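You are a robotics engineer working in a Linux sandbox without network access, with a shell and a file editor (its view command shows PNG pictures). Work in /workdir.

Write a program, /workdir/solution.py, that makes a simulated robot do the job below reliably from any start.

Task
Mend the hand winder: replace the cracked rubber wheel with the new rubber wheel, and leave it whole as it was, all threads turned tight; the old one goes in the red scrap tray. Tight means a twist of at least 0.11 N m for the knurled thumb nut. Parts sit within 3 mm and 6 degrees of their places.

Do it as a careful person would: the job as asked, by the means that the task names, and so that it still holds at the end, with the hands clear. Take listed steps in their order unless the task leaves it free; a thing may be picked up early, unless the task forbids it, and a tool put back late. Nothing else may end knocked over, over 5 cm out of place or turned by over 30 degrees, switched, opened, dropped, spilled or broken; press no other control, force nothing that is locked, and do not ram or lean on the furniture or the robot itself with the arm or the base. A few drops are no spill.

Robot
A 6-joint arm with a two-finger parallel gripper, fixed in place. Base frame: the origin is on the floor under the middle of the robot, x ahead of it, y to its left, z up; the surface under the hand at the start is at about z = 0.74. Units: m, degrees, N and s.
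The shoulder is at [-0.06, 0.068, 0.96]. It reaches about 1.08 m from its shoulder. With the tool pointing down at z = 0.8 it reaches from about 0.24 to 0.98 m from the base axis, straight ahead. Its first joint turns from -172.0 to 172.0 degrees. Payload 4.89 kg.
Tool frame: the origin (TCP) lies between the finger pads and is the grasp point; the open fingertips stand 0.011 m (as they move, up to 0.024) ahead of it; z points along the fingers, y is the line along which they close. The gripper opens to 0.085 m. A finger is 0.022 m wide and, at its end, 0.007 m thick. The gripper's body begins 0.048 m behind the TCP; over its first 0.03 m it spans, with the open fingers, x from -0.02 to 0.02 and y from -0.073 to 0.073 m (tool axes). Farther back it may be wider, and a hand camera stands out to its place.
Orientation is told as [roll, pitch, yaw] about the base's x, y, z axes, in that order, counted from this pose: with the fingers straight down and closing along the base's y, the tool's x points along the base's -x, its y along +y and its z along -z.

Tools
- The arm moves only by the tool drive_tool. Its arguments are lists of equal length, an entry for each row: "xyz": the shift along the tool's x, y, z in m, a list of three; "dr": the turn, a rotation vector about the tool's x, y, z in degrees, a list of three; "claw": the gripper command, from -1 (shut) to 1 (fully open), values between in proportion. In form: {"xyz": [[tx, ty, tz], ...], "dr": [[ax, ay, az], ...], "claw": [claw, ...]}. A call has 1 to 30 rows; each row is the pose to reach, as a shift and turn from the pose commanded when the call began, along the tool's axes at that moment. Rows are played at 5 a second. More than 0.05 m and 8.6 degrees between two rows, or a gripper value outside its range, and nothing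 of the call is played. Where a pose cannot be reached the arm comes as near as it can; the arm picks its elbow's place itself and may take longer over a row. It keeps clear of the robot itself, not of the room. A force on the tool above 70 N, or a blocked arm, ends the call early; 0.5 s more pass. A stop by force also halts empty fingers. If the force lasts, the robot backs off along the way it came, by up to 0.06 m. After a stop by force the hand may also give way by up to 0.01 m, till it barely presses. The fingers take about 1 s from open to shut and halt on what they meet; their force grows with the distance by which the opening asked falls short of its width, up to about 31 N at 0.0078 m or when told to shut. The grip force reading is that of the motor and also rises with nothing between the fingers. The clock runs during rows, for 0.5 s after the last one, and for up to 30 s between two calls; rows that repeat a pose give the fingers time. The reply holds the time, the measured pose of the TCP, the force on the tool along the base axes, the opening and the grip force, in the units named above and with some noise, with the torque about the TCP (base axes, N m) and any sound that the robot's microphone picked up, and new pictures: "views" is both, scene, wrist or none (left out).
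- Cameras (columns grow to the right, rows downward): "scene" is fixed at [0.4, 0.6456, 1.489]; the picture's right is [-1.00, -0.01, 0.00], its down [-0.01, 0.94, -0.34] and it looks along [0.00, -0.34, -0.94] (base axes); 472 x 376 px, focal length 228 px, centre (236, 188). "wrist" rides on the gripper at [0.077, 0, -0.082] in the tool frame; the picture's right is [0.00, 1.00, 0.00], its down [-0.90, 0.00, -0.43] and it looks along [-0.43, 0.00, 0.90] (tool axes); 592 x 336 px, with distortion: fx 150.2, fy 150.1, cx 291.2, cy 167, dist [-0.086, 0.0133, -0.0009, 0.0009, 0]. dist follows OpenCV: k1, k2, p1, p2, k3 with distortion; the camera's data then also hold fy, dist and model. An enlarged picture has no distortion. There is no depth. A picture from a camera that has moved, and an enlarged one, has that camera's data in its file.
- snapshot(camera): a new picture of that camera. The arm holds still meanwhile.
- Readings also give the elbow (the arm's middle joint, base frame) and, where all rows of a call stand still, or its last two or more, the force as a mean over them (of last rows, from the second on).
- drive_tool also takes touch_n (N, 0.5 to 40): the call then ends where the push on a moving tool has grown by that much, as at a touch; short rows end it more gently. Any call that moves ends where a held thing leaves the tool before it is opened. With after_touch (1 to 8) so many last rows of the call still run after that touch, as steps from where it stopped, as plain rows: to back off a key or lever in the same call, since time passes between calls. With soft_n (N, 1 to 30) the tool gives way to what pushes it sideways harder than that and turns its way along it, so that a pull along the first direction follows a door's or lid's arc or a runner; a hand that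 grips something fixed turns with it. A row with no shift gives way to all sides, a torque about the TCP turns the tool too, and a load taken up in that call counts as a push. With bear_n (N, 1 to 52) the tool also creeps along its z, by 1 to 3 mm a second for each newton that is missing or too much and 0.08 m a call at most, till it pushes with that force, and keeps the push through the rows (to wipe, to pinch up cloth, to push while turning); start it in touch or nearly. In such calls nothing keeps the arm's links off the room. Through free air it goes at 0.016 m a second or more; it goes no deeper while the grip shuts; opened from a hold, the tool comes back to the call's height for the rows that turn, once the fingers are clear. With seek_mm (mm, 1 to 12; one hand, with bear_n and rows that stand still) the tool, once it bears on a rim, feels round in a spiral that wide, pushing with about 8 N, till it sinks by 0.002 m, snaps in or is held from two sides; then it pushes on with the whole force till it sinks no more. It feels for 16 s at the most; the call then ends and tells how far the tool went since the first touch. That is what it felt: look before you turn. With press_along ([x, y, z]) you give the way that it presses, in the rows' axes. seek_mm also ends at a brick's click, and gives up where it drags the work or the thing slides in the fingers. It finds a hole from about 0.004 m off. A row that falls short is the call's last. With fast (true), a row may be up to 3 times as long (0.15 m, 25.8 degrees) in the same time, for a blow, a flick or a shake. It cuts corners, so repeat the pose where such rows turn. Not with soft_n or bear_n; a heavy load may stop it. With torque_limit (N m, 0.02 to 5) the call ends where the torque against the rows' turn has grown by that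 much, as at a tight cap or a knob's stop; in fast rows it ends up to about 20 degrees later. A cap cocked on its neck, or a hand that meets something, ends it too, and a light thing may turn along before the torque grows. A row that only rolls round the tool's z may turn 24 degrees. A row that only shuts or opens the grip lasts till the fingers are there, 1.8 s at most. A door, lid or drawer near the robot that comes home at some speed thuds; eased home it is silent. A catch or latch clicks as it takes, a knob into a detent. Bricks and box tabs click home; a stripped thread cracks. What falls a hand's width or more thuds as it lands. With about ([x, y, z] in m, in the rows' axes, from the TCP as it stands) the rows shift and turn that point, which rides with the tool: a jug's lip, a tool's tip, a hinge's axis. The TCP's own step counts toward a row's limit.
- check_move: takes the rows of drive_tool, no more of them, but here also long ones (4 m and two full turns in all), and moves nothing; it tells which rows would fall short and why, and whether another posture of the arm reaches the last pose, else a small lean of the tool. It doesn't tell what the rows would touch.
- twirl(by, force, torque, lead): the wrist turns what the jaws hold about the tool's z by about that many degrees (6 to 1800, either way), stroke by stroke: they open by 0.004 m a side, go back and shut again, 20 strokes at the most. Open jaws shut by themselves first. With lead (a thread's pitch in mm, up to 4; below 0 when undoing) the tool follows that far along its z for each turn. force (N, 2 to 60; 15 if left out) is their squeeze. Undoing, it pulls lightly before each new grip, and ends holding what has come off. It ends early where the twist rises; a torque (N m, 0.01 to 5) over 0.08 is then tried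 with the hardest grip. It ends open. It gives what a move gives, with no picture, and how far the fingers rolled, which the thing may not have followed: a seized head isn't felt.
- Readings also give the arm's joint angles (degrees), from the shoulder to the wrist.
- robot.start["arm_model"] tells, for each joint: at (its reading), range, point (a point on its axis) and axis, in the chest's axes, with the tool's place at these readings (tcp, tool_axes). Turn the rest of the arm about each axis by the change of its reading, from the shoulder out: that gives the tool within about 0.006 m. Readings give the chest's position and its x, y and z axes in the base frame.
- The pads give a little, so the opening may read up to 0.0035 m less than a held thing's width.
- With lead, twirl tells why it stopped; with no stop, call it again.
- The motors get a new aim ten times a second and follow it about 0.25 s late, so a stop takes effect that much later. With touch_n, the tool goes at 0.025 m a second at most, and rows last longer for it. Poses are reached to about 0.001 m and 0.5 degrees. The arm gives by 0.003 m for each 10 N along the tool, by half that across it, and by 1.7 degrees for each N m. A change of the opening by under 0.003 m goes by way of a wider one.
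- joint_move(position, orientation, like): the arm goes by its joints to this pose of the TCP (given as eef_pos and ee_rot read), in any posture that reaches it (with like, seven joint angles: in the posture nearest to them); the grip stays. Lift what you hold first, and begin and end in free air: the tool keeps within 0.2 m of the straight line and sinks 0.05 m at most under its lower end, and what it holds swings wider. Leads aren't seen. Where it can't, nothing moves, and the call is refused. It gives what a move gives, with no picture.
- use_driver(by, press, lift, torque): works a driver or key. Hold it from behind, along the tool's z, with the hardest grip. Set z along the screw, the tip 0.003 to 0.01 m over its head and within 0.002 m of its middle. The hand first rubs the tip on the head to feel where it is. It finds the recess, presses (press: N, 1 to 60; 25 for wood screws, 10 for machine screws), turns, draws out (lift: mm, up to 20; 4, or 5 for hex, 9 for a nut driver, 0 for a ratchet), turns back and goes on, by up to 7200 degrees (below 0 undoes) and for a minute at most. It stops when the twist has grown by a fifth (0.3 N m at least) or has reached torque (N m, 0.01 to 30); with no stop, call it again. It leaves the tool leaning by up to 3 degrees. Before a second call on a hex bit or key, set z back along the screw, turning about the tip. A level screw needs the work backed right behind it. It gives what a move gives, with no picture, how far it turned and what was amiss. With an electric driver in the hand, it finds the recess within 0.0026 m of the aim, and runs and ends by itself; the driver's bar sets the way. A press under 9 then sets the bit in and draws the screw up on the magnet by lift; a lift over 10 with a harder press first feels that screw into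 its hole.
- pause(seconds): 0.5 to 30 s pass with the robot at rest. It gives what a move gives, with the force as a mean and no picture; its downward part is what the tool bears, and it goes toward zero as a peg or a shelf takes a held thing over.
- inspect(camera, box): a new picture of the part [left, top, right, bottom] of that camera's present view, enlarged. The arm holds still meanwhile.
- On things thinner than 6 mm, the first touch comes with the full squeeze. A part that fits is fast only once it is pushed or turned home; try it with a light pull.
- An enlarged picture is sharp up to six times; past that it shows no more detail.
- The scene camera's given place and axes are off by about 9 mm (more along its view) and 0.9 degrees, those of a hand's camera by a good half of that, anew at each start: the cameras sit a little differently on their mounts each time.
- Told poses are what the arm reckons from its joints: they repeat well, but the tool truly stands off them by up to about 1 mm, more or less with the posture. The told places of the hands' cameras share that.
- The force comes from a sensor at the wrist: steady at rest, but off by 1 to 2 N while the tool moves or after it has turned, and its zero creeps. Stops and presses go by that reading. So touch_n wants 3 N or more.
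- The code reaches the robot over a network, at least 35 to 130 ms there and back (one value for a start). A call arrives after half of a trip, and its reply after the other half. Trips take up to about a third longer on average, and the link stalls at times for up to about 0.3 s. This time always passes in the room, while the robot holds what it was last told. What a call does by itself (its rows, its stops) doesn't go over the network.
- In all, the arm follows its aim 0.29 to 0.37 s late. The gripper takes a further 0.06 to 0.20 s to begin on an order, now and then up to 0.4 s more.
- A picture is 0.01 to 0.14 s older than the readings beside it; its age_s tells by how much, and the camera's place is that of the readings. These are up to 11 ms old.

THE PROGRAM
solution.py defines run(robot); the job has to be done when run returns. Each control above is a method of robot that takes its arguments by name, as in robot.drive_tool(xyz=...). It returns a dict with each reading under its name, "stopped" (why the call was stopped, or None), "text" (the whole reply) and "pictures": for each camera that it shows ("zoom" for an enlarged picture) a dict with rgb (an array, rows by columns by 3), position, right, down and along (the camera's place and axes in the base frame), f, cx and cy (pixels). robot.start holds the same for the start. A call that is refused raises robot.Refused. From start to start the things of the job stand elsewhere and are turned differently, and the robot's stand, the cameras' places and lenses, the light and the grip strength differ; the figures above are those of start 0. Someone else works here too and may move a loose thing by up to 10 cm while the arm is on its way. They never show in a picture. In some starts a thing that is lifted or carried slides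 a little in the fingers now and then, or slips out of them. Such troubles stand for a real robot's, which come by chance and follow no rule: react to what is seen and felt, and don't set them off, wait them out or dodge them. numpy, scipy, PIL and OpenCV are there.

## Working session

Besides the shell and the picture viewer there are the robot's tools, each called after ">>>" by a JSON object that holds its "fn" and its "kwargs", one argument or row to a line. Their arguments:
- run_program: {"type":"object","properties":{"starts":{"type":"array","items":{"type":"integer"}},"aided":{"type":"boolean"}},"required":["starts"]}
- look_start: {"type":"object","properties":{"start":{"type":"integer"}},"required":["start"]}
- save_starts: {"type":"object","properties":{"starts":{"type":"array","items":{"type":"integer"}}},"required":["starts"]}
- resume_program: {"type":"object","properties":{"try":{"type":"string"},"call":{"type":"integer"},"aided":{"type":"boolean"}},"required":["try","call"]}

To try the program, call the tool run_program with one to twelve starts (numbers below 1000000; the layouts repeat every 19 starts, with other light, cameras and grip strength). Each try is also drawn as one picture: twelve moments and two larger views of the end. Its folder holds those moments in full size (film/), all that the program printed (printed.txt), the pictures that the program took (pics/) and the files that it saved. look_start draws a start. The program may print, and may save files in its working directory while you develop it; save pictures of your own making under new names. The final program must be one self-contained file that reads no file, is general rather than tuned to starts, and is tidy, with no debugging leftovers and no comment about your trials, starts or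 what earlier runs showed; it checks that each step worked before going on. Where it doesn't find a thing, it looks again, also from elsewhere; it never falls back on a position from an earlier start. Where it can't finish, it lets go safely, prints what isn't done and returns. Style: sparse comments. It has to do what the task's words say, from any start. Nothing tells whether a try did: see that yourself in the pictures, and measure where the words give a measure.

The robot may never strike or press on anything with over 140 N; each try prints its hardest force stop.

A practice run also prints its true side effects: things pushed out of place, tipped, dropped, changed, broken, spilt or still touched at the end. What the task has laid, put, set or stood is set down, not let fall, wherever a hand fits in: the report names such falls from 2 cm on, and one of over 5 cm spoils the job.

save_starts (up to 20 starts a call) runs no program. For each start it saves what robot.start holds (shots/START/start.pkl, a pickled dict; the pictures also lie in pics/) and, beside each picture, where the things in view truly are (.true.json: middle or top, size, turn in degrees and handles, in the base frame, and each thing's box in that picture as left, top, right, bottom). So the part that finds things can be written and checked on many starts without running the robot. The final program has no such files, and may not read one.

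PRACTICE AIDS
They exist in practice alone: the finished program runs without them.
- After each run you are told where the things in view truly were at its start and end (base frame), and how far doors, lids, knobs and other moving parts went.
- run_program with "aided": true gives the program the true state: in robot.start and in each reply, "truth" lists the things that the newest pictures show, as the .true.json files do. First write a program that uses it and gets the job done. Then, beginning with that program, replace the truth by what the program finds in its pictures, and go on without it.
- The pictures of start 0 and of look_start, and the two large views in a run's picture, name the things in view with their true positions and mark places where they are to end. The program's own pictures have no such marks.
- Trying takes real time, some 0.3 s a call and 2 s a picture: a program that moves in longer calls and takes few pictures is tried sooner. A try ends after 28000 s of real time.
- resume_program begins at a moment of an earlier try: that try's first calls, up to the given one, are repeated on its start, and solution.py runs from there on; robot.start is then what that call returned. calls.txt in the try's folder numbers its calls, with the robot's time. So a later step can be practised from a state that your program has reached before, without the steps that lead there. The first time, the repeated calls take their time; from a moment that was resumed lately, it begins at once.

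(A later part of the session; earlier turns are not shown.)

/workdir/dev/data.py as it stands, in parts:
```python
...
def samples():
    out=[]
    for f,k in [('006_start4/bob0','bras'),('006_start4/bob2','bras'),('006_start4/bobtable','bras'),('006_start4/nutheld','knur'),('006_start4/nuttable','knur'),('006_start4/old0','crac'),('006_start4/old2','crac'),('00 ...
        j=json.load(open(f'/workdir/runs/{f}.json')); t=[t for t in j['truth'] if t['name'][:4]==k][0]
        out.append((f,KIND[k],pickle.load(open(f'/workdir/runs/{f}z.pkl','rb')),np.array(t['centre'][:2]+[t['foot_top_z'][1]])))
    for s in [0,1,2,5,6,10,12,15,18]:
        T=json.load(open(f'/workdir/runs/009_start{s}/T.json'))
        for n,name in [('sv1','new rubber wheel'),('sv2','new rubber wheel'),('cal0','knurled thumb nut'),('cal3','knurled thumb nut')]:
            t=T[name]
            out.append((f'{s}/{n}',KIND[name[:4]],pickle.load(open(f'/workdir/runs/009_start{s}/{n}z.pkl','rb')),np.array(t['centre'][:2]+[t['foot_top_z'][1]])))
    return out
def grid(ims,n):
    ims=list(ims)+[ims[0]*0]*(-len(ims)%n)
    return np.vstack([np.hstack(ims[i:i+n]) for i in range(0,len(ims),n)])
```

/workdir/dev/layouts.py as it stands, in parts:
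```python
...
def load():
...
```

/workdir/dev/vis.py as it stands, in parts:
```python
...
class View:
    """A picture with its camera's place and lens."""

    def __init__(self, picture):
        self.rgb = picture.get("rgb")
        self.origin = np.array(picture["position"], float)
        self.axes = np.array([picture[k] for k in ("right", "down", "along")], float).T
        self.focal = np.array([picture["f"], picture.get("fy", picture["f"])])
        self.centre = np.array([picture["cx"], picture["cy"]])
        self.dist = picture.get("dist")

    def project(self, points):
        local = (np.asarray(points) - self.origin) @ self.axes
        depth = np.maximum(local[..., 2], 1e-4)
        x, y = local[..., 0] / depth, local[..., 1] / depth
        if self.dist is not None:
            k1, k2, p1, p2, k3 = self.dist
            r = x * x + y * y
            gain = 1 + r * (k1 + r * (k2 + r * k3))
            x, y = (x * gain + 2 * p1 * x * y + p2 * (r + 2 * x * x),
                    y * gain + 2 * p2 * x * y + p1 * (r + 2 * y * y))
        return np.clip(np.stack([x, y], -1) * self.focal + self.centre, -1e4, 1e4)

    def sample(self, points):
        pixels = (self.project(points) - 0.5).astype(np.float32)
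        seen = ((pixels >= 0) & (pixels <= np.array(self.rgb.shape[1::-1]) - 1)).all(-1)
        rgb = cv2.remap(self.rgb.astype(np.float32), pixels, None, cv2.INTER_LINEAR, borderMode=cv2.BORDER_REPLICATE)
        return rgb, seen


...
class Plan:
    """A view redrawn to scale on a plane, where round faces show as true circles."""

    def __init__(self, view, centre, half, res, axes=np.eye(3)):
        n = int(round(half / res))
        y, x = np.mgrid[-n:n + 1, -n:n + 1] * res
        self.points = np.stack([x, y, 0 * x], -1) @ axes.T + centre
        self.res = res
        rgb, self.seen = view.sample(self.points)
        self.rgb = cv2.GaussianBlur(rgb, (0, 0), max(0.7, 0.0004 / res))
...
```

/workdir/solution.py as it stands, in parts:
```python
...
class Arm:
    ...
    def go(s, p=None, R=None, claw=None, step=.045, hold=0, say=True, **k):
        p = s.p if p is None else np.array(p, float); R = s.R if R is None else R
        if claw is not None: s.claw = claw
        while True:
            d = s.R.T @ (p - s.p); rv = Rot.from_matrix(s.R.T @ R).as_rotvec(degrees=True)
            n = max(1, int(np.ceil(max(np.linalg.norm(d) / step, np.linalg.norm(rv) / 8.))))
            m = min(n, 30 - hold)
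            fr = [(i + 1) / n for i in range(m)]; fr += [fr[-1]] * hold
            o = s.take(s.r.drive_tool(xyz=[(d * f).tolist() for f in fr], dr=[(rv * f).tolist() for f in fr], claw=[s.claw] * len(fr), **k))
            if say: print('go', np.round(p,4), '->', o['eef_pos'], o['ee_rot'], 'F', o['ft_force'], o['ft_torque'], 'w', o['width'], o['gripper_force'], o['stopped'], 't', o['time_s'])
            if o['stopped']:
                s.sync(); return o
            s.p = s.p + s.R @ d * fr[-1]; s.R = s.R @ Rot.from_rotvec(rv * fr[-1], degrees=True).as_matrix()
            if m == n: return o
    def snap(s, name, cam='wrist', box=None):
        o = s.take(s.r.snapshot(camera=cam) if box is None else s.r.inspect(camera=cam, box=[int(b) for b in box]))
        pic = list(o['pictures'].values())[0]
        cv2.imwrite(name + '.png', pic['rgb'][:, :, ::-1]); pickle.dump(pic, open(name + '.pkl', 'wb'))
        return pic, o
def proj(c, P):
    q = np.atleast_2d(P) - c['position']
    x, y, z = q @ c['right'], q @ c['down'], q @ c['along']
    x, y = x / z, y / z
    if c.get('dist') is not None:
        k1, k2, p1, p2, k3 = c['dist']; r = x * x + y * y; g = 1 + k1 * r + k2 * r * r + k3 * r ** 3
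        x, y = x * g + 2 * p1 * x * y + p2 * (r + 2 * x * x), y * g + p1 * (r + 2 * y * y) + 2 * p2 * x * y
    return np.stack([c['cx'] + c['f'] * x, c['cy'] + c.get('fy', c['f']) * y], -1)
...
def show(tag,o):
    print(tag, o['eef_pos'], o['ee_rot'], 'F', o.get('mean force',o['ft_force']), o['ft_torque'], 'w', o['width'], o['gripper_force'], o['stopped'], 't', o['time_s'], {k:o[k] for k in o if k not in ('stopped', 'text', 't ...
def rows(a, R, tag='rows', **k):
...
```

```bash
cd /workdir && cat > dev/main.py <<'E'
"""Mends the hand winder: nut, bobbin and cracked wheel come off, new wheel, bobbin and nut go on."""
from collections import namedtuple

import cv2
import numpy as np
from scipy import ndimage
from scipy.optimize import least_squares
from scipy.signal import fftconvolve
from scipy.spatial import cKDTree
from scipy.spatial.transform import Rotation

UP = np.array([0.0, 0.0, 1.0])
FLAT = np.eye(3)
HAND_DOWN = np.diag([-1.0, 1.0, -1.0])
FULL_OPENING = 0.085
FINGERTIP = 0.024
ROUGH_TABLE = 0.74

# Heights over the table.
CRANK_TOP = 0.028
SPINDLE_TIP = 0.052
CARRY = 0.112
OVERVIEW = 0.34

CRANK_TO_SPINDLE = 0.065
PITCH = 0.001
TIGHT = 0.15
SURE = 0.55


class Unfinished(Exception):
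    """The job cannot go on."""


class Retry(Exception):
    """A step went wrong in a way that another attempt can mend."""


def wrap(degrees):
    return (degrees + 180) % 360 - 180


def spin(vector):
    return Rotation.from_rotvec(vector, degrees=True).as_matrix()


def spin_of(matrix):
    return Rotation.from_matrix(matrix).as_rotvec(degrees=True)


def bearing(vector):
    return np.degrees(np.arctan2(vector[1], vector[0]))


def apart(a, b):
    return np.linalg.norm((np.asarray(a) - b)[..., :2], axis=-1)


def level(point, z):
    return np.array([point[0], point[1], z])


def ramp(value, zero, one):
    return np.clip((value - zero) / (one - zero), 0, 1)


def lattice(half, res):
    n = int(round(half / res))
    y, x = np.mgrid[-n:n + 1, -n:n + 1] * res
    return np.stack([x, y, 0 * x], -1)


class View:
    """A picture with its camera's place and lens."""

    def __init__(self, picture, tool=FLAT, error=np.zeros(6)):
        self.picture, self.tool = picture, tool
        self.origin = picture["position"] + tool @ error[:3]
        self.axes = spin(tool @ error[3:]) @ np.array([picture[k] for k in ("right", "down", "along")]).T
        self.size = np.array(picture["rgb"].shape[1::-1])

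    def corrected(self, error):
        return View(self.picture, self.tool, error)

    def project(self, points):
        lens = self.picture
        local = (points - self.origin) @ self.axes
        depth = np.maximum(local[..., 2], 1e-4)
        x, y = local[..., 0] / depth, local[..., 1] / depth
        if lens.get("dist") is not None:
            k1, k2, p1, p2, k3 = lens["dist"]
            r = x * x + y * y
            gain = 1 + r * (k1 + r * (k2 + r * k3))
            x, y = (x * gain + 2 * p1 * x * y + p2 * (r + 2 * x * x),
                    y * gain + 2 * p2 * x * y + p1 * (r + 2 * y * y))
        pixels = np.stack([lens["cx"] + lens["f"] * x, lens["cy"] + lens.get("fy", lens["f"]) * y], -1)
        return np.clip(pixels, -1e4, 1e4)

    def shows(self, pixels):
        return ((pixels > 1) & (pixels < self.size - 1)).all(-1)

    def sample(self, points):
        pixels = self.project(points)
        rgb = cv2.remap(np.float32(self.picture["rgb"]), np.float32(pixels - 0.5), None,
                        cv2.INTER_LINEAR, borderMode=cv2.BORDER_REPLICATE)
        return rgb, self.shows(pixels)

    def slide(self, point, z):
        """Where the line of sight through a point has the height z."""
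        ray = point - self.origin
        return self.origin + ray * (z - self.origin[2]) / ray[2]


class Plan:
    """A view redrawn to scale on a plane, where round faces show as true circles."""

    def __init__(self, view, centre, half, res, axes=FLAT):
        self.points = lattice(half, res) @ axes.T + centre
        self.res = res
        rgb, self.seen = view.sample(self.points)
        blur = max(0.7, 0.0004 / res)
        self.log = np.log(cv2.GaussianBlur(rgb, (0, 0), blur) + 12)
        self.red, self.yellow = np.moveaxis(-np.diff(self.log), -1, 0)
        self.warm = self.red + self.yellow
        slope = blur * (cv2.Sobel(self.log, -1, 1, 0) + 1j * cv2.Sobel(self.log, -1, 0, 1))
        energy = (abs(slope) ** 2).sum(-1)
        self.busy = energy / (energy + 0.15)
        self.grain = (slope ** 2).sum(-1) / (energy + 0.15) * self.seen

    def ring(self, field, inner, outer, fold=0):
        """The mean of a field, or its fold-times repeating part, on a ring round each point."""
        x, y, _ = np.moveaxis(lattice(outer + self.res, self.res), -1, 0)
        r = np.hypot(x, y)
        kernel = np.clip(np.minimum(r - inner, outer - r) / self.res + 0.5, 0, 1)
        kernel /= kernel.sum()
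        if fold:
            kernel = kernel * np.exp(-1j * fold * np.arctan2(y, x))
        return fftconvolve(field, kernel, "same")

    def edge(self, radius):
        """How fully a circle round each point follows an edge, from 0 to 1."""
        return np.maximum(self.ring(self.grain, radius - self.res / 2, radius + self.res / 2, 2).real, 0)

    def best(self, score):
        score = np.where(self.seen, score, 0)
        j, i = np.unravel_index(score.argmax(), score.shape)
        near = np.s_[max(j - 5, 0):j + 6, max(i - 5, 0):i + 6]
        weight = np.maximum(score[near] - 0.8 * score[j, i], 0)[..., None] + 1e-9
        return score[j, i], (self.points[near] * weight).sum((0, 1)) / weight.sum()


def redness(plan):
    return ramp(plan.red - np.maximum(plan.yellow, 0), 0.1, 0.3) * plan.seen


def blueness(plan):
    return ramp(plan.warm, -0.15, -0.3) * plan.seen


def woodness(plan):
    likely = plan.seen & (plan.red > 0.08) & (plan.yellow > 0.2) & (plan.red < 1.3 * plan.yellow)
    if not likely.any():
        return likely
    hue = (plan.red + 1j * plan.yellow) / (np.median(plan.red[likely]) + 1j * np.median(plan.yellow[likely]))
    return plan.seen & (hue.real > 0.68) & (abs(hue.imag) < 0.22)


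def crank_score(plan):
    red = np.exp(plan.log[..., 0]) * ramp(plan.red - np.maximum(plan.yellow, 0), 0, 0.6)
    holes = abs(plan.ring(red, 0.020, 0.033, 5)) / (plan.ring(red, 0.020, 0.033) + 2)
    disc = plan.ring(redness(plan), 0.010, 0.042) - plan.ring(redness(plan), 0.046, 0.052)
    return ramp(holes, 0.1, 0.6) * ramp(disc, 0, 0.35) * np.sqrt(plan.edge(0.0435))


def nut_score(plan):
    plain = ramp(plan.ring(plan.busy, 0.0058, 0.0102), 0.6, 0.2)
    grey = ramp(abs(plan.ring(plan.warm, 0.005, 0.011) - 0.15), 0.55, 0.3)
    return np.sqrt(plan.edge(0.0130) * plan.edge(0.0035)) * plain * grey


def bobbin_score(plan):
    spread = np.sqrt(abs(plan.ring(plan.red ** 2, 0.007, 0.010) - plan.ring(plan.red, 0.007, 0.010) ** 2))
    windows = abs(plan.ring(plan.red, 0.007, 0.010, 6)) / (spread + 0.02)
    return 1.5 * windows * plan.edge(0.0125) ** 0.25


def hub_score(plan):
    return plan.edge(0.0089) * ramp(plan.edge(0.0034), -0.2, 0.5)


def new_wheel_score(plan):
    step = plan.ring(plan.log[..., 0], 0.0045, 0.008) - plan.ring(plan.log[..., 0], 0.0102, 0.0132)
    black = ramp(abs(plan.ring(plan.warm, 0.0105, 0.0132) - 0.1), 0.42, 0.25)
    return hub_score(plan) * ramp(step, 0.2, 0.5) * black


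def old_wheel_score(plan):
    brown = ramp(plan.ring(plan.warm, 0.0105, 0.0132), 0.25, 0.42)
    return hub_score(plan) * brown * ramp(bobbin_score(plan), 0.6, 0.4)


# seat: its top over the table when in place; hold: the TCP over its top when gripped.
Part = namedtuple("Part", "name width height seat hold score")
NUT = Part("thumb nut", 0.026, 0.015, 0.056, 0.012, nut_score)
BOBBIN = Part("bobbin", 0.025, 0.0117, 0.0408, 0.0135, bobbin_score)
OLD_WHEEL = Part("cracked wheel", 0.030, 0.012, 0.029, 0.0135, old_wheel_score)
NEW_WHEEL = Part("new wheel", 0.030, 0.012, 0.029, 0.0135, new_wheel_score)

Tray = namedtuple("Tray", "length width height colour")
SCRAP = Tray(0.110, 0.090, 0.024, redness)
SPARES = Tray(0.100, 0.085, 0.016, blueness)
TRAY_FLOOR = 0.004


def detect(view, part, near, half=0.03, res=0.0003, axes=FLAT):
    plan = Plan(view, near, half, res, axes)
    return plan.best(part.score(plan))


def fit_tray(view, tray, near):
    plan = Plan(view, near + UP * tray.height / 2, 0.4, 0.003)
    evidence = tray.colour(plan) - woodness(plan)
    offsets = lattice(tray.length * 0.7, plan.res)
    fits = []
    for yaw in range(0, 180, 4):
        inset = ([tray.length / 2, tray.width / 2] - abs(offsets @ spin(UP * yaw))[..., :2]).min(-1)
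        kernel = np.clip(inset / plan.res + 0.5, 0, 1)
        score = fftconvolve(evidence, kernel / kernel.sum(), "same")
        fits.append((score.max(), yaw, plan.points.reshape(-1, 3)[score.argmax()]))
    score, yaw, centre = max(fits)
    return score, level(centre, near[2]), yaw


class Arm:
    """Moves the hand in base coordinates and keeps track of the commanded pose."""

    def __init__(self, robot):
        self.robot, self.reading = robot, robot.start
        self.base = np.add(robot.start["chest position"], robot.start["arm_model"]["point"][0])
        self.aim = self.position, self.axes
        self.opening = FULL_OPENING
        self.held = None

    @property
    def position(self):
        return np.array(self.reading["eef_pos"])

    @property
    def axes(self):
        return Rotation.from_euler("xyz", self.reading["ee_rot"], degrees=True).as_matrix() @ HAND_DOWN

    @property
    def yaw(self):
        """The hand's yaw, counted on past 180 degrees as the wrist joint does."""
        joints = self.reading["joint angles"]
        rough = joints[0] - joints[-1]
        return rough + wrap(self.reading["ee_rot"][2] - rough)

    def play(self, shifts, turns, **options):
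        """Plays rows in the tool's axes; false if they were cut short."""
        self.reading = self.robot.drive_tool(
            xyz=np.array(shifts, float).tolist(), dr=np.array(turns, float).tolist(),
            claw=[2 * self.opening / FULL_OPENING - 1] * len(shifts), **options)
        stop = self.reading["stopped"] or ""
        done = not stop and not any(key.startswith("out of reach") for key in self.reading)
        if done and "bear_n" not in options:
            self.aim = self.aim[0] + self.aim[1] @ shifts[-1], self.aim[1] @ spin(turns[-1])
        else:
            self.aim = self.position, self.axes
        if self.held and ("left the tool" in stop or self.reading["width"] < self.held.width - 0.005):
            part, self.held = self.held, None
            raise Retry(f"the {part.name} left the fingers")
        return done

    def stay(self, rows=2, **options):
        return self.play(np.zeros((rows, 3)), np.zeros((rows, 3)), **options)

    def move(self, goal, yaw=None, step=0.025, **options):
        """Goes straight to a pose; false if something stopped it."""
        start, first = self.aim[0], self.yaw
        swing = 0 if yaw is None else yaw - first
        count = int(max(np.linalg.norm(goal - start) / step, abs(swing) / 7.5)) + 1
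        for shares in np.array_split(np.r_[np.arange(1, count + 1) / count, 1], count // 22 + 1):
            origin, axes = self.aim
            shifts = [(start + s * (goal - start) - origin) @ axes for s in shares]
            turns = [spin_of(axes.T @ spin(UP * (first + s * swing)) @ HAND_DOWN) for s in shares]
            if not self.play(shifts, turns, **options):
                return False
        # Rows are relative, so the reckoned aim is drawn toward the reading to keep it from drifting.
        origin, axes = self.aim
        self.aim = (origin + self.position) / 2, axes @ spin(spin_of(axes.T @ self.axes) / 2)
        return True

    def go(self, goal, yaw=None, **options):
        if not self.move(goal, yaw, **options):
            raise Retry("the hand was stopped on its way")

    def roll(self, yaw, step=20, rise=0.0, **options):
        """Turns the hand on the spot, then raises it by rise."""
        swing = self.yaw - yaw
        for _ in range(legs := int(abs(swing) // 178) + 1):
            angles = np.linspace(0, swing / legs, int(abs(swing) / legs / step) + 2)[1:]
            shifts = [0 * UP] * len(angles) + [-UP * rise / legs] * 2
            if not self.play(shifts, np.outer([*angles, angles[-1], angles[-1]], UP), **options):
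                return False
        return True

    def open(self, opening):
        self.held, self.opening = None, opening
        self.stay()

    def grip(self, part):
        self.open(part.width - 0.009)
        self.stay(1)
        if abs(self.reading["width"] - part.width) > 0.0035:
            raise Retry(f"the fingers missed the {part.name}")
        self.held = part

    def twist(self, readings):
        values = []
        for _ in range(readings):
            self.stay(1)
            values.append(self.reading["ft_torque"][2])
        return np.mean(values)


class Eyes:
    """Takes pictures, corrected for how the wrist camera really sits on its mount."""

    def __init__(self, robot, arm):
        self.robot, self.arm = robot, arm
        self.error = np.zeros(6)
        self.first = robot.start["pictures"]
        self.first_pose = arm.position, arm.axes

    def view(self, picture, camera):
        return View(picture, self.arm.axes, self.error) if camera == "wrist" else View(picture)

    def expected(self, camera="wrist"):
        """The camera as it stands now, without taking a picture."""
        picture = dict(self.first[camera])
        if camera == "wrist":
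            position, axes = self.first_pose
            turned = self.arm.axes @ axes.T
            picture.update({k: turned @ picture[k] for k in ("right", "down", "along")},
                           position=self.arm.position + turned @ (picture["position"] - position))
        return self.view(picture, camera)

    def wide(self, camera="wrist"):
        return self.view(self.robot.snapshot(camera=camera)["pictures"][camera], camera)

    def zoom(self, centre, half, camera="wrist"):
        view = self.expected(camera)
        pixels = view.project(centre + lattice(half, half).reshape(-1, 3))
        low = np.clip(pixels.min(0), 0, view.size - 24)
        high = np.clip(pixels.max(0), low + 24, view.size)
        reply = self.robot.inspect(camera=camera, box=[int(v) for v in (*low, *high)])
        return self.view(reply["pictures"]["zoom"], camera)

    def calibrate(self, sightings, height, doubt):
        """Fits the mount error and the place of one point seen from several poses."""
        pixels = [view.project(point) for view, point in sightings]

        def misfit(x):
            terms = [x[:3] / 0.005, x[3:6] / 0.6, [(x[8] - height) / doubt]]
            for (view, point), pixel in zip(sightings, pixels):
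                terms.append((view.corrected(x[:6]).project(x[6:]) - pixel) / view.picture["f"] / 0.0012)
            return np.concatenate(terms)

        x = least_squares(misfit, np.r_[self.error, sightings[-1][1]], x_scale="jac").x
        self.error = x[:6]
        return x[6:]


class Bench:
    """What stands where on the table, and how much room that leaves the hand."""

    HALF, RES = 0.6, 0.004
    # The hand seen from above: discs (ahead, sideways, radius) for body, knuckles and camera.
    OUTLINE = np.array([[0, 0, 0.045], [0.04, 0, 0.022], [0, 0.045, 0.02], [0, -0.045, 0.02], [-0.09, 0, 0.025]])

    def __init__(self, spindle, heading):
        self.spindle, self.heading, self.table = spindle, heading, spindle[2]
        self.points = lattice(self.HALF, self.RES) + spindle
        self.bare = np.zeros(self.points.shape[:2], bool)
        self.low = self.bare.copy()
        self.room = np.zeros(self.bare.shape)
        self.trays, self.loose = {}, {}

    def winder_height(self, points):
        local = (points - self.spindle) @ spin(UP * self.heading)
        along, across = abs(local[..., 0] + 0.014), abs(local[..., 1])
        height = np.maximum(0.012 * ((along < 0.104) & (across < 0.046)), 0.004 * ((along < 0.125) & (across < 0.011)))
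        for u, v, radius, top in ((-CRANK_TO_SPINDLE, 0, 0.05, CRANK_TOP), (-0.099, 0, 0.009, 0.066),
                                  (0, 0, 0.015, NUT.seat), (0.066, 0.014, 0.015, 0.07), (0.063, -0.025, 0.01, 0.03)):
            height = np.maximum(height, top * (apart(local, [u, v, 0]) < radius))
        return height

    def height(self, points, without=None):
        """How high the known low things stand over the table at these points."""
        height = self.winder_height(points)
        for tray, (centre, yaw) in self.trays.items():
            inset = ([tray.length / 2, tray.width / 2] - abs((points - centre) @ spin(UP * yaw))[..., :2]).min(-1)
            height = np.maximum(height, np.where(inset > 0.004, TRAY_FLOOR, tray.height) * (inset > 0))
        for part, top in self.loose.items():
            if part is not without:
                height = np.maximum(height, (top[2] - self.table) * (apart(points, top) < part.width / 2))
        return height

    def note(self, view):
        """Adds a wide view to the map; returns the trays that it shows."""
        shown = []
        for tray in (SCRAP, SPARES):
            score, centre, yaw = fit_tray(view, tray, level(view.origin, self.table))
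            if score > SURE:
                self.trays[tray] = centre, yaw
                shown.append(tray)
        self.bare |= ndimage.binary_opening(woodness(Plan(view, self.spindle, self.HALF, self.RES)), iterations=2)
        self.low |= self.bare | ndimage.binary_dilation(self.height(self.points) > 0, iterations=4)
        tall = ndimage.binary_opening(~self.low, np.ones((11, 11)))
        self.room = (ndimage.distance_transform_edt(~tall) - ndimage.distance_transform_edt(tall)) * self.RES
        return shown

    def crowding(self, points, yaws):
        """How far the hand, at carrying height or lower, intrudes on the margin round tall things."""
        offsets = (self.OUTLINE[:, 0] + 1j * self.OUTLINE[:, 1]) * np.exp(1j * np.radians(yaws))[..., None]
        cells = (((points - self.points[0, 0]) @ [1, 1j, 0])[..., None] + offsets) / self.RES
        room = ndimage.map_coordinates(self.room, [cells.imag, cells.real], order=1, mode="nearest")
        return (np.maximum(self.OUTLINE[:, 2] + 0.035 - room, 0) ** 2).sum(-1) / 0.035 ** 2

    def turning_point(self, start, first, goal, last):
        """The place between two poses at which to turn the hand, so that it passes tall things widely."""
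        vias = np.vstack([goal, start, (lattice(0.2, 0.025) + (start + goal) / 2).reshape(-1, 3)])
        shares = np.linspace(0, 1, 20)[:, None]
        cost = self.crowding(vias, first + shares * (last - first)).mean(0) * abs(last - first) / 200
        for end, yaw in ((start, first), (goal, last)):
            cost += apart(vias, end) * (1 + 4 * self.crowding(end + shares[..., None] * (vias - end), yaw).mean(0))
        cost[2:] += 0.02
        return vias[cost.argmin()]

    def finger_room(self, part, top, yaws, opening):
        """The gap between the open fingers and the low things round a part, for each yaw."""
        offsets = lattice(0.07, 0.0015).reshape(-1, 3)
        over = self.height(top + offsets, part) - (top[2] + part.hold - FINGERTIP - self.table)
        near = (over > -0.001) & (apart(offsets, 0) > part.width / 2)
        local = (offsets[near] @ [1, 1j, 0]) * np.exp(-1j * np.radians(yaws))[:, None]
        reach = opening / 2 + np.interp(over[near], [0.018, 0.03, 0.045, 0.08], [0.008, 0.016, 0.033, 0.045])
        return np.maximum(abs(local.real) - 0.011, abs(local.imag) - reach).min(1, initial=1)

    def parking_place(self, near):
        taken = ~ndimage.binary_closing(self.bare) | (self.height(self.points) > 0)
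        free = ndimage.distance_transform_edt(~taken) * self.RES
        merit = 8 * np.minimum(free, 0.05) + 4 * np.minimum(self.room, 0.14) - apart(self.points, near)
        best = np.unravel_index(merit.argmax(), merit.shape)
        if free[best] < 0.03:
            raise Unfinished("no free place on the table")
        return self.points[best]


class Job:
    def __init__(self, robot):
        self.arm = Arm(robot)
        self.eyes = Eyes(robot, self.arm)
        self.table = ROUGH_TABLE
        self.bench = self.spindle = self.facing = None
        self.mounted = [OLD_WHEEL, BOBBIN, NUT]

    # Getting about

    def rise(self, height=CARRY):
        if self.arm.position[2] < self.table + height - 0.003:
            self.arm.go(level(self.arm.aim[0], self.table + height), step=0.012 if height == CARRY else 0.03)

    def fly(self, goal, yaw):
        """Moves above everything, on a way that keeps its distance from the robot's own body."""
        arm = self.arm
        self.rise(OVERVIEW)
        start, goal, first = arm.position, level(goal, self.table + OVERVIEW), arm.yaw
        radius = min(apart(start, arm.base), apart(goal, arm.base), 0.45)
        for share in np.linspace(0, 1, int(apart(start, goal) / 0.15) + 2)[1:]:
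            point = start + share * (goal - start)
            spread = max(1, radius / apart(point, arm.base))
            arm.go(level(arm.base + spread * (point - arm.base), point[2]), first + share * (yaw - first))

    def hover(self, goal, yaw):
        """Brings the hand to carrying height over a point."""
        arm = self.arm
        goal = level(goal, self.table + CARRY)
        self.rise()
        if arm.position[2] > goal[2] + 0.02:
            self.fly(goal, yaw)
            arm.go(goal, yaw, **({"touch_n": 8} if self.bench.crowding(goal, yaw) else {}))
            return
        if abs(yaw - arm.yaw) > 10 or apart(arm.position, goal) > 0.02:
            via = self.bench.turning_point(arm.position, arm.yaw, goal, yaw)
            if apart(via, arm.position) > 0.002:
                arm.go(level(via, goal[2]))
            if abs(yaw - arm.yaw) > 3:
                arm.roll(yaw)
        if abs(yaw - arm.yaw) > 1 or apart(arm.position, goal) > 0.001:
            arm.go(goal, yaw)

    def hover_at_spindle(self):
        """Stands over the spindle with the fingers across the winder, clear of crank and reel."""
        self.hover(self.spindle, self.facing + np.copysign(90, self.arm.yaw - self.facing))

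    def on_spindle(self, height):
        return self.spindle + UP * height

    def grasp_for(self, part, top):
        """The yaw and opening that leave the most room for taking or leaving a part here."""
        yaws = bearing(top - self.arm.base) - 10 + np.arange(-150, 151, 3.0)
        yaws = np.r_[np.clip(self.arm.yaw, yaws[0], yaws[-1]), yaws]
        choices = []
        for slack, bonus in ((0.014, 0.3), (0.007, 0)):
            gap = self.bench.finger_room(part, top, yaws, part.width + slack)
            cost = (np.interp(gap, [-0.03, 0.001, 0.004, 0.012], [60, 3, 1, 0]) - bonus
                    + 0.5 * self.bench.crowding(top, yaws) + abs(yaws - self.arm.yaw) / 900)
            choices.append((cost.min(), yaws[cost.argmin()], part.width + slack))
        return min(choices)[1:]

    # Finding things

    def spot_crank(self, camera):
        plan = Plan(self.eyes.wide(camera), level(self.arm.base, self.table + CRANK_TOP), 1.05, 0.005)
        patches = plan.ring(redness(plan), 0, 0.04) - plan.ring(redness(plan), 0.08, 0.12)
        best = 0, None
        for _ in range(4):
            share, place = plan.best(patches)
            if share < 0.05 or best[0] > SURE:
                break
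            patches[apart(plan.points, place) < 0.1] = 0
            close = Plan(self.eyes.zoom(place, 0.16, camera), place, 0.2, 0.0012)
            best = max(best, close.best(crank_score(close)), key=lambda found: found[0])
        return best

    def toward_robot(self, point, distance):
        radius = apart(point, self.arm.base)
        return self.arm.base + (point - self.arm.base) * max(radius - distance, 0.42) / radius

    def find_winder(self):
        """Returns a view from above with the tops of the nut and of the crank wheel in it."""
        arm = self.arm
        self.rise(OVERVIEW)
        for glance in (0, 0, 60, -60, 0, 120, -120, 0, 30, -30):
            score, crank = self.spot_crank("wrist")
            if score > SURE and apart(crank, arm.position) < 0.16:
                view = self.eyes.zoom(crank, 0.09)
                plan = Plan(view, level(crank, self.table + NUT.seat), 0.1, 0.0005)
                score, nut = plan.best(nut_score(plan) * (abs(apart(plan.points, crank) - CRANK_TO_SPINDLE) < 0.008))
                if score > 0.4:
                    return view, nut, crank
                self.fly(crank, bearing(crank - arm.base) + glance)
                continue
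            if score < 0.3:
                score, crank = self.spot_crank("scene")
            if score > 0.3:
                goal, glance = self.toward_robot(crank, 0.12), glance if apart(crank, arm.position) < 0.16 else 0
            else:
                plan = Plan(self.eyes.wide(), level(arm.base, self.table), 0.8, 0.01)
                wood = plan.points[ndimage.binary_opening(woodness(plan), iterations=5)]
                goal = self.toward_robot(np.median(wood, 0), 0) if len(wood) else arm.position
            self.fly(goal, bearing(goal - arm.base) + glance)
        raise Unfinished("the winder was not found")

    def measure_winder(self):
        """Fixes the spindle's place and the camera's mount by viewing the nut from all round and touching it."""
        arm, eyes = self.arm, self.eyes
        view, nut, crank = self.find_winder()
        heading, outward = bearing(nut - crank), bearing(nut - arm.base)
        self.facing = outward + (heading - outward) % 180 - 90
        sightings, overviews = [(view, nut)], [eyes.wide()]
        height, doubt = nut[2], 0.006
        self.fly(nut, self.facing)
        overviews.append(eyes.wide())
        for over, turn in ((0.15, 0), (0.056, 0), (0.056, 90), (0.056, -90)):
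            if turn:
                arm.roll(self.facing + turn)
            else:
                arm.go(nut + UP * over, self.facing)
            view = eyes.zoom(nut, 0.03)
            score, seen = detect(view, NUT, nut)
            if score > 0.4:
                sightings.append((view, seen))
                nut = eyes.calibrate(sightings, height, doubt)
            if arm.opening:
                arm.open(0)
        if len(sightings) < 4:
            raise Retry("the nut was not seen from all sides")
        arm.go(nut + UP * (FINGERTIP + 0.012), touch_n=4)
        if arm.move(nut + UP * (FINGERTIP - 0.012), step=0.001, touch_n=4):
            raise Retry("the nut was not felt where it was seen")
        height = arm.position[2] - FINGERTIP
        arm.go(level(nut, height + FINGERTIP + 0.008))
        arm.open(NUT.width + 0.012)
        nut = eyes.calibrate(sightings, height, 0.0003)
        arm.go(nut + UP * NUT.hold, touch_n=5)
        views = [view.corrected(eyes.error) for view, _ in sightings] + [eyes.zoom(nut, 0.022)]
        nut = eyes.calibrate([(view, detect(view, NUT, nut, 0.02, 0.0002)[1]) for view in views], height, 0.0003)
        self.spindle = nut - UP * NUT.seat
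        self.table = self.spindle[2]
        self.bench = Bench(self.spindle, heading)
        for view in overviews:
            self.bench.note(view.corrected(eyes.error))

    def top_on_spindle(self, part):
        """How high over the table the top of a part on the spindle is; None if it isn't there."""
        seat = self.on_spindle(part.seat)
        view = self.eyes.zoom(seat + UP * 0.004, 0.028)
        for lift in (0, 0.005, 0.012, 0.02):
            score, seen = detect(view, part, seat + UP * lift, 0.022, 0.00025)
            reach = apart(seat, view.origin) / apart(seen, view.origin)
            top = view.origin + reach * (seen - view.origin)
            if score > 0.45 and apart(top, seat) < 0.002 and abs(top[2] - seen[2]) < 0.0045:
                return top[2] - self.table
        return None

    def rests(self, part, view, seen):
        """The top of a loose part, given the line of sight and what it lies on."""
        for support in (CRANK_TOP, 0.012, TRAY_FLOOR, 0):
            top = view.slide(seen, self.table + support + part.height)
            if not support or self.bench.height(top, part) == support:
                return top

    def search(self, part, near):
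        """Looks for a loose part from above, in ever wider circles and from several places."""
        self.arm.open(FULL_OPENING)
        tiles = lattice(0.4, 0.2).reshape(-1, 3)
        tiles = tiles[np.argsort(apart(tiles, 0))] + level(near, self.table + part.height)
        lookouts = ((near, 0, 0.3), (self.toward_robot(self.spindle, 0.2), 0, 0.45),
                    (self.spindle, 80, 0.3), (self.toward_robot(self.spindle, 0.1), -80, 0.6))
        for lookout, turn, radius in lookouts:
            self.fly(lookout, self.facing + turn)
            wide = self.eyes.wide()
            self.bench.note(wide)
            best = 0, None
            for tile in tiles[(apart(tiles, near) < radius) & wide.shows(wide.project(tiles))]:
                view = self.eyes.zoom(tile, 0.12)
                score, seen = detect(view, part, tile, 0.125, 0.0006)
                if score > best[0] and apart(seen, self.spindle) > 0.008:
                    best = score, self.rests(part, view, seen)
                if best[0] > 0.75:
                    break
            if best[0] > SURE:
                self.bench.loose[part] = best[1]
                return
        raise Unfinished(f"the {part.name} was not found")

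    def look_at(self, part):
        """Updates the place of a loose part that lies under the hand; false if it has gone."""
        near = self.bench.loose[part]
        view = self.eyes.zoom(near, 0.04)
        score, seen = detect(view, part, near, 0.045, 0.0004)
        if score > SURE:
            self.bench.loose[part] = self.rests(part, view, seen)
        return score > SURE

    # Handling parts

    def pick_up(self, part):
        arm, loose = self.arm, self.bench.loose
        for _ in range(6):
            planned = loose[part]
            yaw, opening = self.grasp_for(part, planned)
            arm.open(opening)
            self.hover(planned, yaw)
            if not self.look_at(part):
                self.search(part, planned)
            elif apart(loose[part], planned) < 0.003:
                break
        else:
            raise Retry(f"the {part.name} was not where it had been seen")
        goal = loose[part] + UP * part.hold
        arm.move(goal, yaw, step=0.005, touch_n=5)
        if arm.position[2] > goal[2] + 0.004:
            raise Retry(f"the fingers met something over the {part.name}")
        arm.grip(part)
        del loose[part]

    def unscrew(self):
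        arm = self.arm
        for _ in range(30):
            arm.grip(NUT)
            before = arm.position[2]
            arm.roll(self.facing + 87, rise=0.0045, torque_limit=0.8)
            if arm.position[2] > before + 0.003:
                return
            arm.open(NUT.width + 0.009)
            arm.roll(self.facing - 87, rise=PITCH / 2 - 0.0045)
        raise Unfinished("the thumb nut does not come off")

    def take_off(self, part):
        arm = self.arm
        arm.open(part.width + 0.01)
        if part is not NUT:
            self.hover_at_spindle()
        elif apart(arm.position, self.spindle) > 0.002 or abs(arm.yaw - self.facing + 90) > 5:
            self.hover(self.spindle, self.facing - 90)
        top = self.top_on_spindle(part) or part.seat
        arm.go(self.on_spindle(top + part.hold), step=0.005, touch_n=6)
        if part is NUT:
            self.unscrew()
        else:
            arm.grip(part)
        self.mounted.remove(part)
        arm.go(self.on_spindle(SPINDLE_TIP + part.height + part.hold + 0.008), step=0.005)

    def fetch(self, part):
        if self.arm.held is not part:
            if part in self.mounted:
                self.take_off(part)
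            else:
                self.pick_up(part)
        self.rise()

    def lay(self, part, top, opening):
        """Lowers the held part until it stands, lets go and checks that it is there."""
        arm = self.arm
        goal = top + UP * part.hold
        if arm.move(goal + UP * 0.008, step=0.005, touch_n=4):
            arm.move(goal - UP * 0.004, step=0.001, touch_n=3)
        if arm.position[2] > goal[2] + 0.01:
            raise Retry(f"something is in the way of the {part.name}")
        arm.open(opening)
        self.bench.loose[part] = top
        self.rise()
        if not self.look_at(part):
            self.search(part, top)

    def park(self, part):
        if part in self.bench.loose and not self.bench.height(self.bench.loose[part], part):
            return
        self.fetch(part)
        top = self.bench.parking_place(self.arm.position) + UP * part.height
        yaw, opening = self.grasp_for(part, top)
        self.hover(top, yaw)
        self.lay(part, top, opening)

    def find_scrap_tray(self):
        for distance, turn in ((0.05, 0), (0.2, 0), (0.1, 80), (0.1, -80)):
            self.fly(self.toward_robot(self.spindle, distance), self.facing + turn)
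            if SCRAP in self.bench.note(self.eyes.wide()):
                return
        raise Unfinished("the scrap tray was not found")

    def is_scrapped(self, part):
        if part not in self.bench.loose:
            return False
        centre, yaw = self.bench.trays[SCRAP]
        return (abs((self.bench.loose[part] - centre) @ spin(UP * yaw))[:2]
                < [SCRAP.length / 2 - 0.016, SCRAP.width / 2 - 0.016]).all()

    def scrap(self, part):
        if SCRAP not in self.bench.trays:
            self.find_scrap_tray()
        for _ in range(5):
            if self.is_scrapped(part):
                return
            self.fetch(part)
            top = self.bench.trays[SCRAP][0] + UP * (TRAY_FLOOR + part.height)
            yaw, opening = self.grasp_for(part, top)
            self.hover(top, yaw)
            if SCRAP not in self.bench.note(self.eyes.wide()):
                self.find_scrap_tray()
            elif apart(self.bench.trays[SCRAP][0], top) < 0.01:
                self.lay(part, top, opening)
        raise Retry(f"the {part.name} is not in the scrap tray")

    def thread_on(self, part):
        """Carries a part to the spindle and feels its bore onto it."""
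        arm = self.arm
        self.fetch(part)
        if part is NUT:
            self.hover(self.spindle, self.facing + 87)
        else:
            self.hover_at_spindle()
        centred = arm.position - UP * part.hold
        score, seen = detect(self.eyes.zoom(centred, 0.025), part, centred, 0.026)
        offset = (seen - centred) * (score > 0.4)
        entry = self.on_spindle(SPINDLE_TIP + part.height + part.hold) - offset
        arm.move(entry + UP * 0.002, step=0.004, touch_n=4)
        arm.stay(3, bear_n=5 if part is NUT else 8, seek_mm=4)
        if arm.position[2] > entry[2] - 0.003:
            raise Retry(f"the {part.name} did not go onto the spindle")
        self.mounted.append(part)

    def mount(self, part):
        arm = self.arm
        if part not in self.mounted:
            self.thread_on(part)
            arm.open(part.width + 0.009)
        for push in (8, 15, None):
            self.hover_at_spindle()
            top = self.top_on_spindle(part)
            if top is not None and abs(top - part.seat) < 0.0015:
                return
            if top is None or push is None:
                raise Retry(f"the {part.name} is not seen on its seat")
            arm.open(0.012)
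            arm.move(self.on_spindle(part.seat + FINGERTIP - 0.004), step=0.002, touch_n=push)

    def snug(self):
        """Turns the held nut on in small steps, lets go and returns the twist that it bore."""
        arm = self.arm
        arm.open(NUT.width + 0.009)
        if arm.yaw < self.facing - 50:
            arm.roll(self.facing)
        idle = arm.twist(3)
        arm.grip(NUT)
        for step in range(14):
            arm.play([0 * UP] * 2, [3 * UP] * 2)
            twist = arm.twist(2) - idle
            if twist > TIGHT + 0.03 or (step > 2 and twist < 0.04):
                break
        loaded = arm.twist(4)
        arm.open(NUT.width + 0.009)
        return loaded - arm.twist(4)

    def screw_on(self, part):
        arm = self.arm
        if part not in self.mounted:
            self.thread_on(part)
            arm.roll(self.facing - 87, torque_limit=0.35)
        else:
            self.hover(self.spindle, self.facing + 87)
        for _ in range(30):
            arm.open(part.width + 0.009)
            arm.roll(self.facing + 87)
            top = self.top_on_spindle(part)
            if top is None:
                raise Retry("the thumb nut is not seen on the spindle")
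            goal = self.on_spindle(top + part.hold)
            if np.linalg.norm(goal - arm.position) > 0.001:
                arm.go(goal, step=0.005)
            arm.grip(part)
            if top > part.seat + 1.3 * PITCH:
                arm.roll(self.facing - 87, rise=-PITCH / 2, torque_limit=0.35)
            elif not arm.roll(self.facing - 87, step=6.5, torque_limit=0.07) and self.snug() >= TIGHT:
                return
        raise Unfinished("the thumb nut does not come tight")

    def recover(self, part):
        """Gets the hand clear after a mishap and finds out where the part now is."""
        arm = self.arm
        lost = level(arm.position, self.table + part.height)
        if not arm.held:
            arm.open(part.width + 0.01)
        self.rise()
        if arm.held or self.bench is None or part in self.bench.loose:
            return
        if part in self.mounted:
            self.mounted.remove(part)
        if apart(lost, self.spindle) < 0.02:
            self.hover_at_spindle()
            if self.top_on_spindle(part) is not None:
                self.mounted.append(part)
                return
        self.search(part, lost)

    def attempt(self, step, part):
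        for _ in range(8):
            try:
                return step(part)
            except Retry as trouble:
                print(f"Trying again: {trouble}.")
                self.recover(part)
        raise Unfinished("it failed too often")

    def withdraw(self):
        part = self.arm.held
        if part in self.mounted:
            self.arm.open(part.width + 0.01)
        elif part:
            self.park(part)
        self.rise()
        self.rise(OVERVIEW)


def run(robot):
    job = Job(robot)
    steps = [
        ("find the winder", lambda part: job.measure_winder(), NUT),
        ("find the new wheel", lambda part: job.search(part, job.toward_robot(job.spindle, 0.1)), NEW_WHEEL),
        ("take off the thumb nut", job.park, NUT),
        ("take off the bobbin", job.park, BOBBIN),
        ("put the cracked wheel in the scrap tray", job.scrap, OLD_WHEEL),
        ("fit the new wheel", job.mount, NEW_WHEEL),
        ("refit the bobbin", job.mount, BOBBIN),
        ("turn the thumb nut tight", job.screw_on, NUT),
    ]
    troubles = Unfinished, Retry, robot.Refused
    try:
        while steps:
            job.attempt(*steps[0][1:])
            steps.pop(0)
        print("The winder is mended.")
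    except troubles as trouble:
        print(f"Stopped: {trouble}. Not done: {', '.join(name for name, _, _ in steps)}.")
    try:
        job.withdraw()
    except troubles as trouble:
        print(f"The hand is not clear: {trouble}.")
E
cat > dev/tail.py <<'E'


# ---- development logging (not part of the final program)
import pickle as _pickle, time as _time, traceback as _tb
_plain_run = run
_LOG = None
_N = [0]


def _fmt(v):
    if isinstance(v, Part): return v.name
    if isinstance(v, Tray): return 'SCRAP' if v is SCRAP else 'SPARES'
    if isinstance(v, View): return 'view%s' % v.picture.get('call', '')
    if isinstance(v, (tuple, list)): return '(' + ', '.join(_fmt(x) for x in v[:8]) + ')'
    if isinstance(v, np.ndarray): return str(np.round(v, 4).tolist()) if v.size < 10 else 'array'
    if isinstance(v, (float, np.floating)): return '%.4g' % v
    if isinstance(v, (Job, Arm, Eyes, Bench)) or callable(v): return ''
    return str(v)


def _log(*a):
    print(*a, file=_LOG, flush=True)


def _trace(owner, name):
    f = owner[name] if isinstance(owner, dict) else getattr(owner, name)
    def g(*a, **k):
        head = '%s(%s)' % (name, ', '.join(x for x in map(_fmt, a) if x))
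        if owner is Job: _log('>', head)
        try:
            r = f(*a, **k)
        except Exception as e:
            _log('!', head, repr(e)); raise
        if r is not None: _log('=', head, '->', _fmt(r))
        return r
    if isinstance(owner, dict): owner[name] = g
    else: setattr(owner, name, g)


class _Spy:
    def __init__(s, robot):
        s.r = robot; s.start = robot.start; s.Refused = robot.Refused; s.T = {}
    def __getattr__(s, name):
        def call(**k):
            o = getattr(s.r, name)(**k); _N[0] += 1
            if 'eef_pos' in o:
                opts = {a: b for a, b in k.items() if a not in ('xyz', 'dr', 'claw')}
                _log('   #%d t%.0f n%d' % (_N[0], o['time_s'], len(k.get('xyz', []))), o['eef_pos'], o['ee_rot'], 'F', o['ft_force'], 'Tz', o['ft_torque'][2], 'w', o['width'], opts or '', (o['stopped'] or '')[:70], [x[:12] for x in o if x.startswith('out of')] or '', [o[x] for x in o if 'sound' in x or 'heard' in x] or '')
            for p in (o.get('pictures') or {}).values():
                p['call'] = _N[0]
            for t in o.get('truth') or []:
                if t['name'][:4] in ('knur', 'bras', 'crac', 'new ', 'red ', 'blue') and 'centre' in t:
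                    v = (t['centre'], t.get('tilt'))
                    if s.T.get(t['name']) != v: _log('      truth', t['name'], t['centre'], 'tilt', t.get('tilt'), 'yaw', t.get('yaw'))
                    s.T[t['name']] = v
            return o
        return call


def run(robot):
    global _LOG
    _LOG = open('log.txt', 'w')
    for n in list(vars(Job)):
        if n[0] != '_' and n not in ('on_spindle', 'rise', 'toward_robot', 'rests', 'hover_at_spindle', 'fetch') and callable(getattr(Job, n)): _trace(Job, n)
    _trace(Eyes, 'calibrate'); _trace(Bench, 'turning_point')
    for n in ('detect', 'fit_tray'): _trace(globals(), n)
    jobs = []
    init = Job.__init__
    def keep(s, r): init(s, r); jobs.append(s)
    Job.__init__ = keep
    try:
        _plain_run(_Spy(robot))
    except Exception:
        _log(_tb.format_exc()); print(_tb.format_exc()[-600:])
    j = jobs[0]
    _log('error', _fmt(j.eyes.error), 'spindle', _fmt(j.spindle), 'cpu', _time.process_time())
    if j.bench is not None:
        b = j.bench
        cv2.imwrite('map.png', np.uint8(np.dstack([(b.room < 0) * 160, b.bare * 110, np.clip(b.height(b.points) * 8000, 0, 255)]))[::-1])
E
cat > dev/build.sh <<'E'
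#!/bin/sh
cd /workdir && cat dev/main.py dev/tail.py > solution.py && python -m py_compile solution.py && wc -l dev/main.py
E
chmod +x dev/build.sh && dev/build.sh && python --version
cat > dev/t4.py <<'E'
import sys,cv2,numpy as np,time,pickle,json
sys.path.insert(0,'dev')
from main import *; from data import *; import layouts
L=layouts.load(); ims=[]
for s in [0,1,2,5,6,10,12,15,18]:
    l=L[s]; nut=np.array(l['N']+[.796]); e=Eyes.__new__(Eyes); e.error=np.zeros(6); S=[]
    for n in ['cal0','cal1','cal2','cal3']:
        j=json.load(open(f'runs/009_start{s}/{n}.json')); R=Rotation.from_euler('xyz',j['rot'],degrees=True).as_matrix()@HAND_DOWN
        v=View(pickle.load(open(f'runs/009_start{s}/{n}z.pkl','rb')),R,e.error); S.append((v,detect(v,NUT,nut)[1])); N=e.calibrate(S,.796,.006)
    z0=N[2]
    N=e.calibrate(S,.796,.0003); V=[v.corrected(e.error) for v,_ in S]; N=e.calibrate([(v,detect(v,NUT,N,.02,.0002)[1]) for v in V],.796,.0003)
    print(s,np.round((N-nut)*1e3,2),round(z0,4),np.round(e.error*[1e3,1e3,1e3,1,1,1],1),[np.round((detect(v.corrected(e.error),NUT,N,.02,.0002)[1]-N)[:2]*1e3,2).tolist() for v in V])
    b=Bench(N-UP*.056,l['yaw']); t=time.time()
    for n in ['sv1','sv2']:
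        b.note(View(pickle.load(open(f'runs/009_start{s}/{n}.pkl','rb')),spin(UP*(l['yaw']+90))@HAND_DOWN,e.error))
        print('   tray',np.round((b.trays[SCRAP][0][:2]-l['T'])*1e3),(b.trays[SCRAP][1]-l['Tyaw']+90)%180-90,SPARES in b.trays,round(time.time()-t,2))
    b.loose[NEW_WHEEL]=np.array(l['W'])+UP*.006
    p=b.parking_place(b.spindle)
    im=np.uint8(np.dstack([(b.room<0)*160,b.bare*110,np.clip(b.height(b.points)*8000,0,255)])); im[apart(b.points,p)<.013]=255
    ims.append(im[::-1])
cv2.imwrite('v/a.png',grid(ims,5))
E
python dev/t4.py
```

```text
902 dev/main.py
Python 3.13.15
0 [ 1.29 -1.24 -0.02] 0.793 [-1.2 -6.3 -4.4  0.   0.3  0.1] [[0.02, 0.07], [0.07, -0.08], [0.0, 0.13], [-0.09, -0.06]]
   tray [ 1. -3.] -2.0 True 0.35
   tray [1. 3.] -2.0 True 0.68
1 [-0.36 -0.53  0.01] 0.7982 [ 0.8 -6.2  3.1  0.5 -0.1  0.1] [[-0.04, 0.03], [-0.05, 0.08], [-0.0, -0.12], [0.06, 0.06]]
   tray [ 0. -3.] 2.0 True 0.28
   tray [4. 0.] 2.0 True 0.59
2 [ 1.46 -1.43  0.  ] 0.797 [-0.6  0.3  0.9  0.7 -0.2 -0. ] [[-0.11, -0.04], [0.19, -0.08], [-0.01, 0.32], [-0.11, -0.15]]
   tray [ 6. -3.] 0.0 True 0.32
   tray [4. 2.] 0.0 True 0.61
5 [ 0.09  1.4  -0.  ] 0.7959 [ 0.3  1.9  0.2 -0.   0.  -0. ] [[-0.0, -0.0], [-0.05, 0.12], [-0.08, -0.21], [0.16, 0.03]]
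   tray [3. 3.] -2.0 True 0.39
   tray [-0.  6.] -2.0 True 0.77
6 [-1.28 -0.85 -0.  ] 0.7958 [-1.8  0.  -0.4  0.1 -0.1 -0. ] [[-0.01, -0.01], [0.06, 0.02], [-0.06, 0.04], [0.02, -0.04]]
   tray [ 4. -1.] 2.0 True 0.4
   tray [-2.  2.] 2.0 True 0.8
10 [ 1.29 -1.32 -0.02] 0.7919 [-1.1 -2.3 -5.4  0.1  0.4  0. ] [[0.0, 0.08], [0.11, 0.08], [-0.17, -0.05], [0.11, -0.08]]
   tray [ 6. -0.] 0.0 True 0.4
   tray [ 4. -0.] 0.0 True 0.82
12 [-0.68  1.88  0.  ] 0.7963 [-0.4 -2.5  0.3  0.2 -0.1  0. ] [[-0.01, 0.01], [-0.03, -0.06], [0.1, 0.0], [-0.04, 0.04]]
   tray [-2. -4.] 2.0 False 0.52
   tray [4. 3.] 2.0 True 1.1
15 [-0.25 -0.37  0.  ] 0.7963 [ 4.6 -4.6  0.4  0.3  0.4  0.1] [[-0.03, 0.03], [0.15, -0.02], [-0.09, 0.16], [-0.02, -0.11]]
   tray [ 5. -2.] 0.0 True 0.5
   tray [ 2. -0.] 0.0 True 1.03
18 [ 1.71 -0.69 -0.02] 0.7928 [ 1.1  0.8 -4.7  0.1  0.5 -0. ] [[-0.02, 0.1], [0.07, -0.01], [-0.04, 0.04], [-0.02, -0.06]]
   tray [ 3. -0.] 2.0 True 0.4
   tray [-0.  3.] -2.0 True 0.79
```

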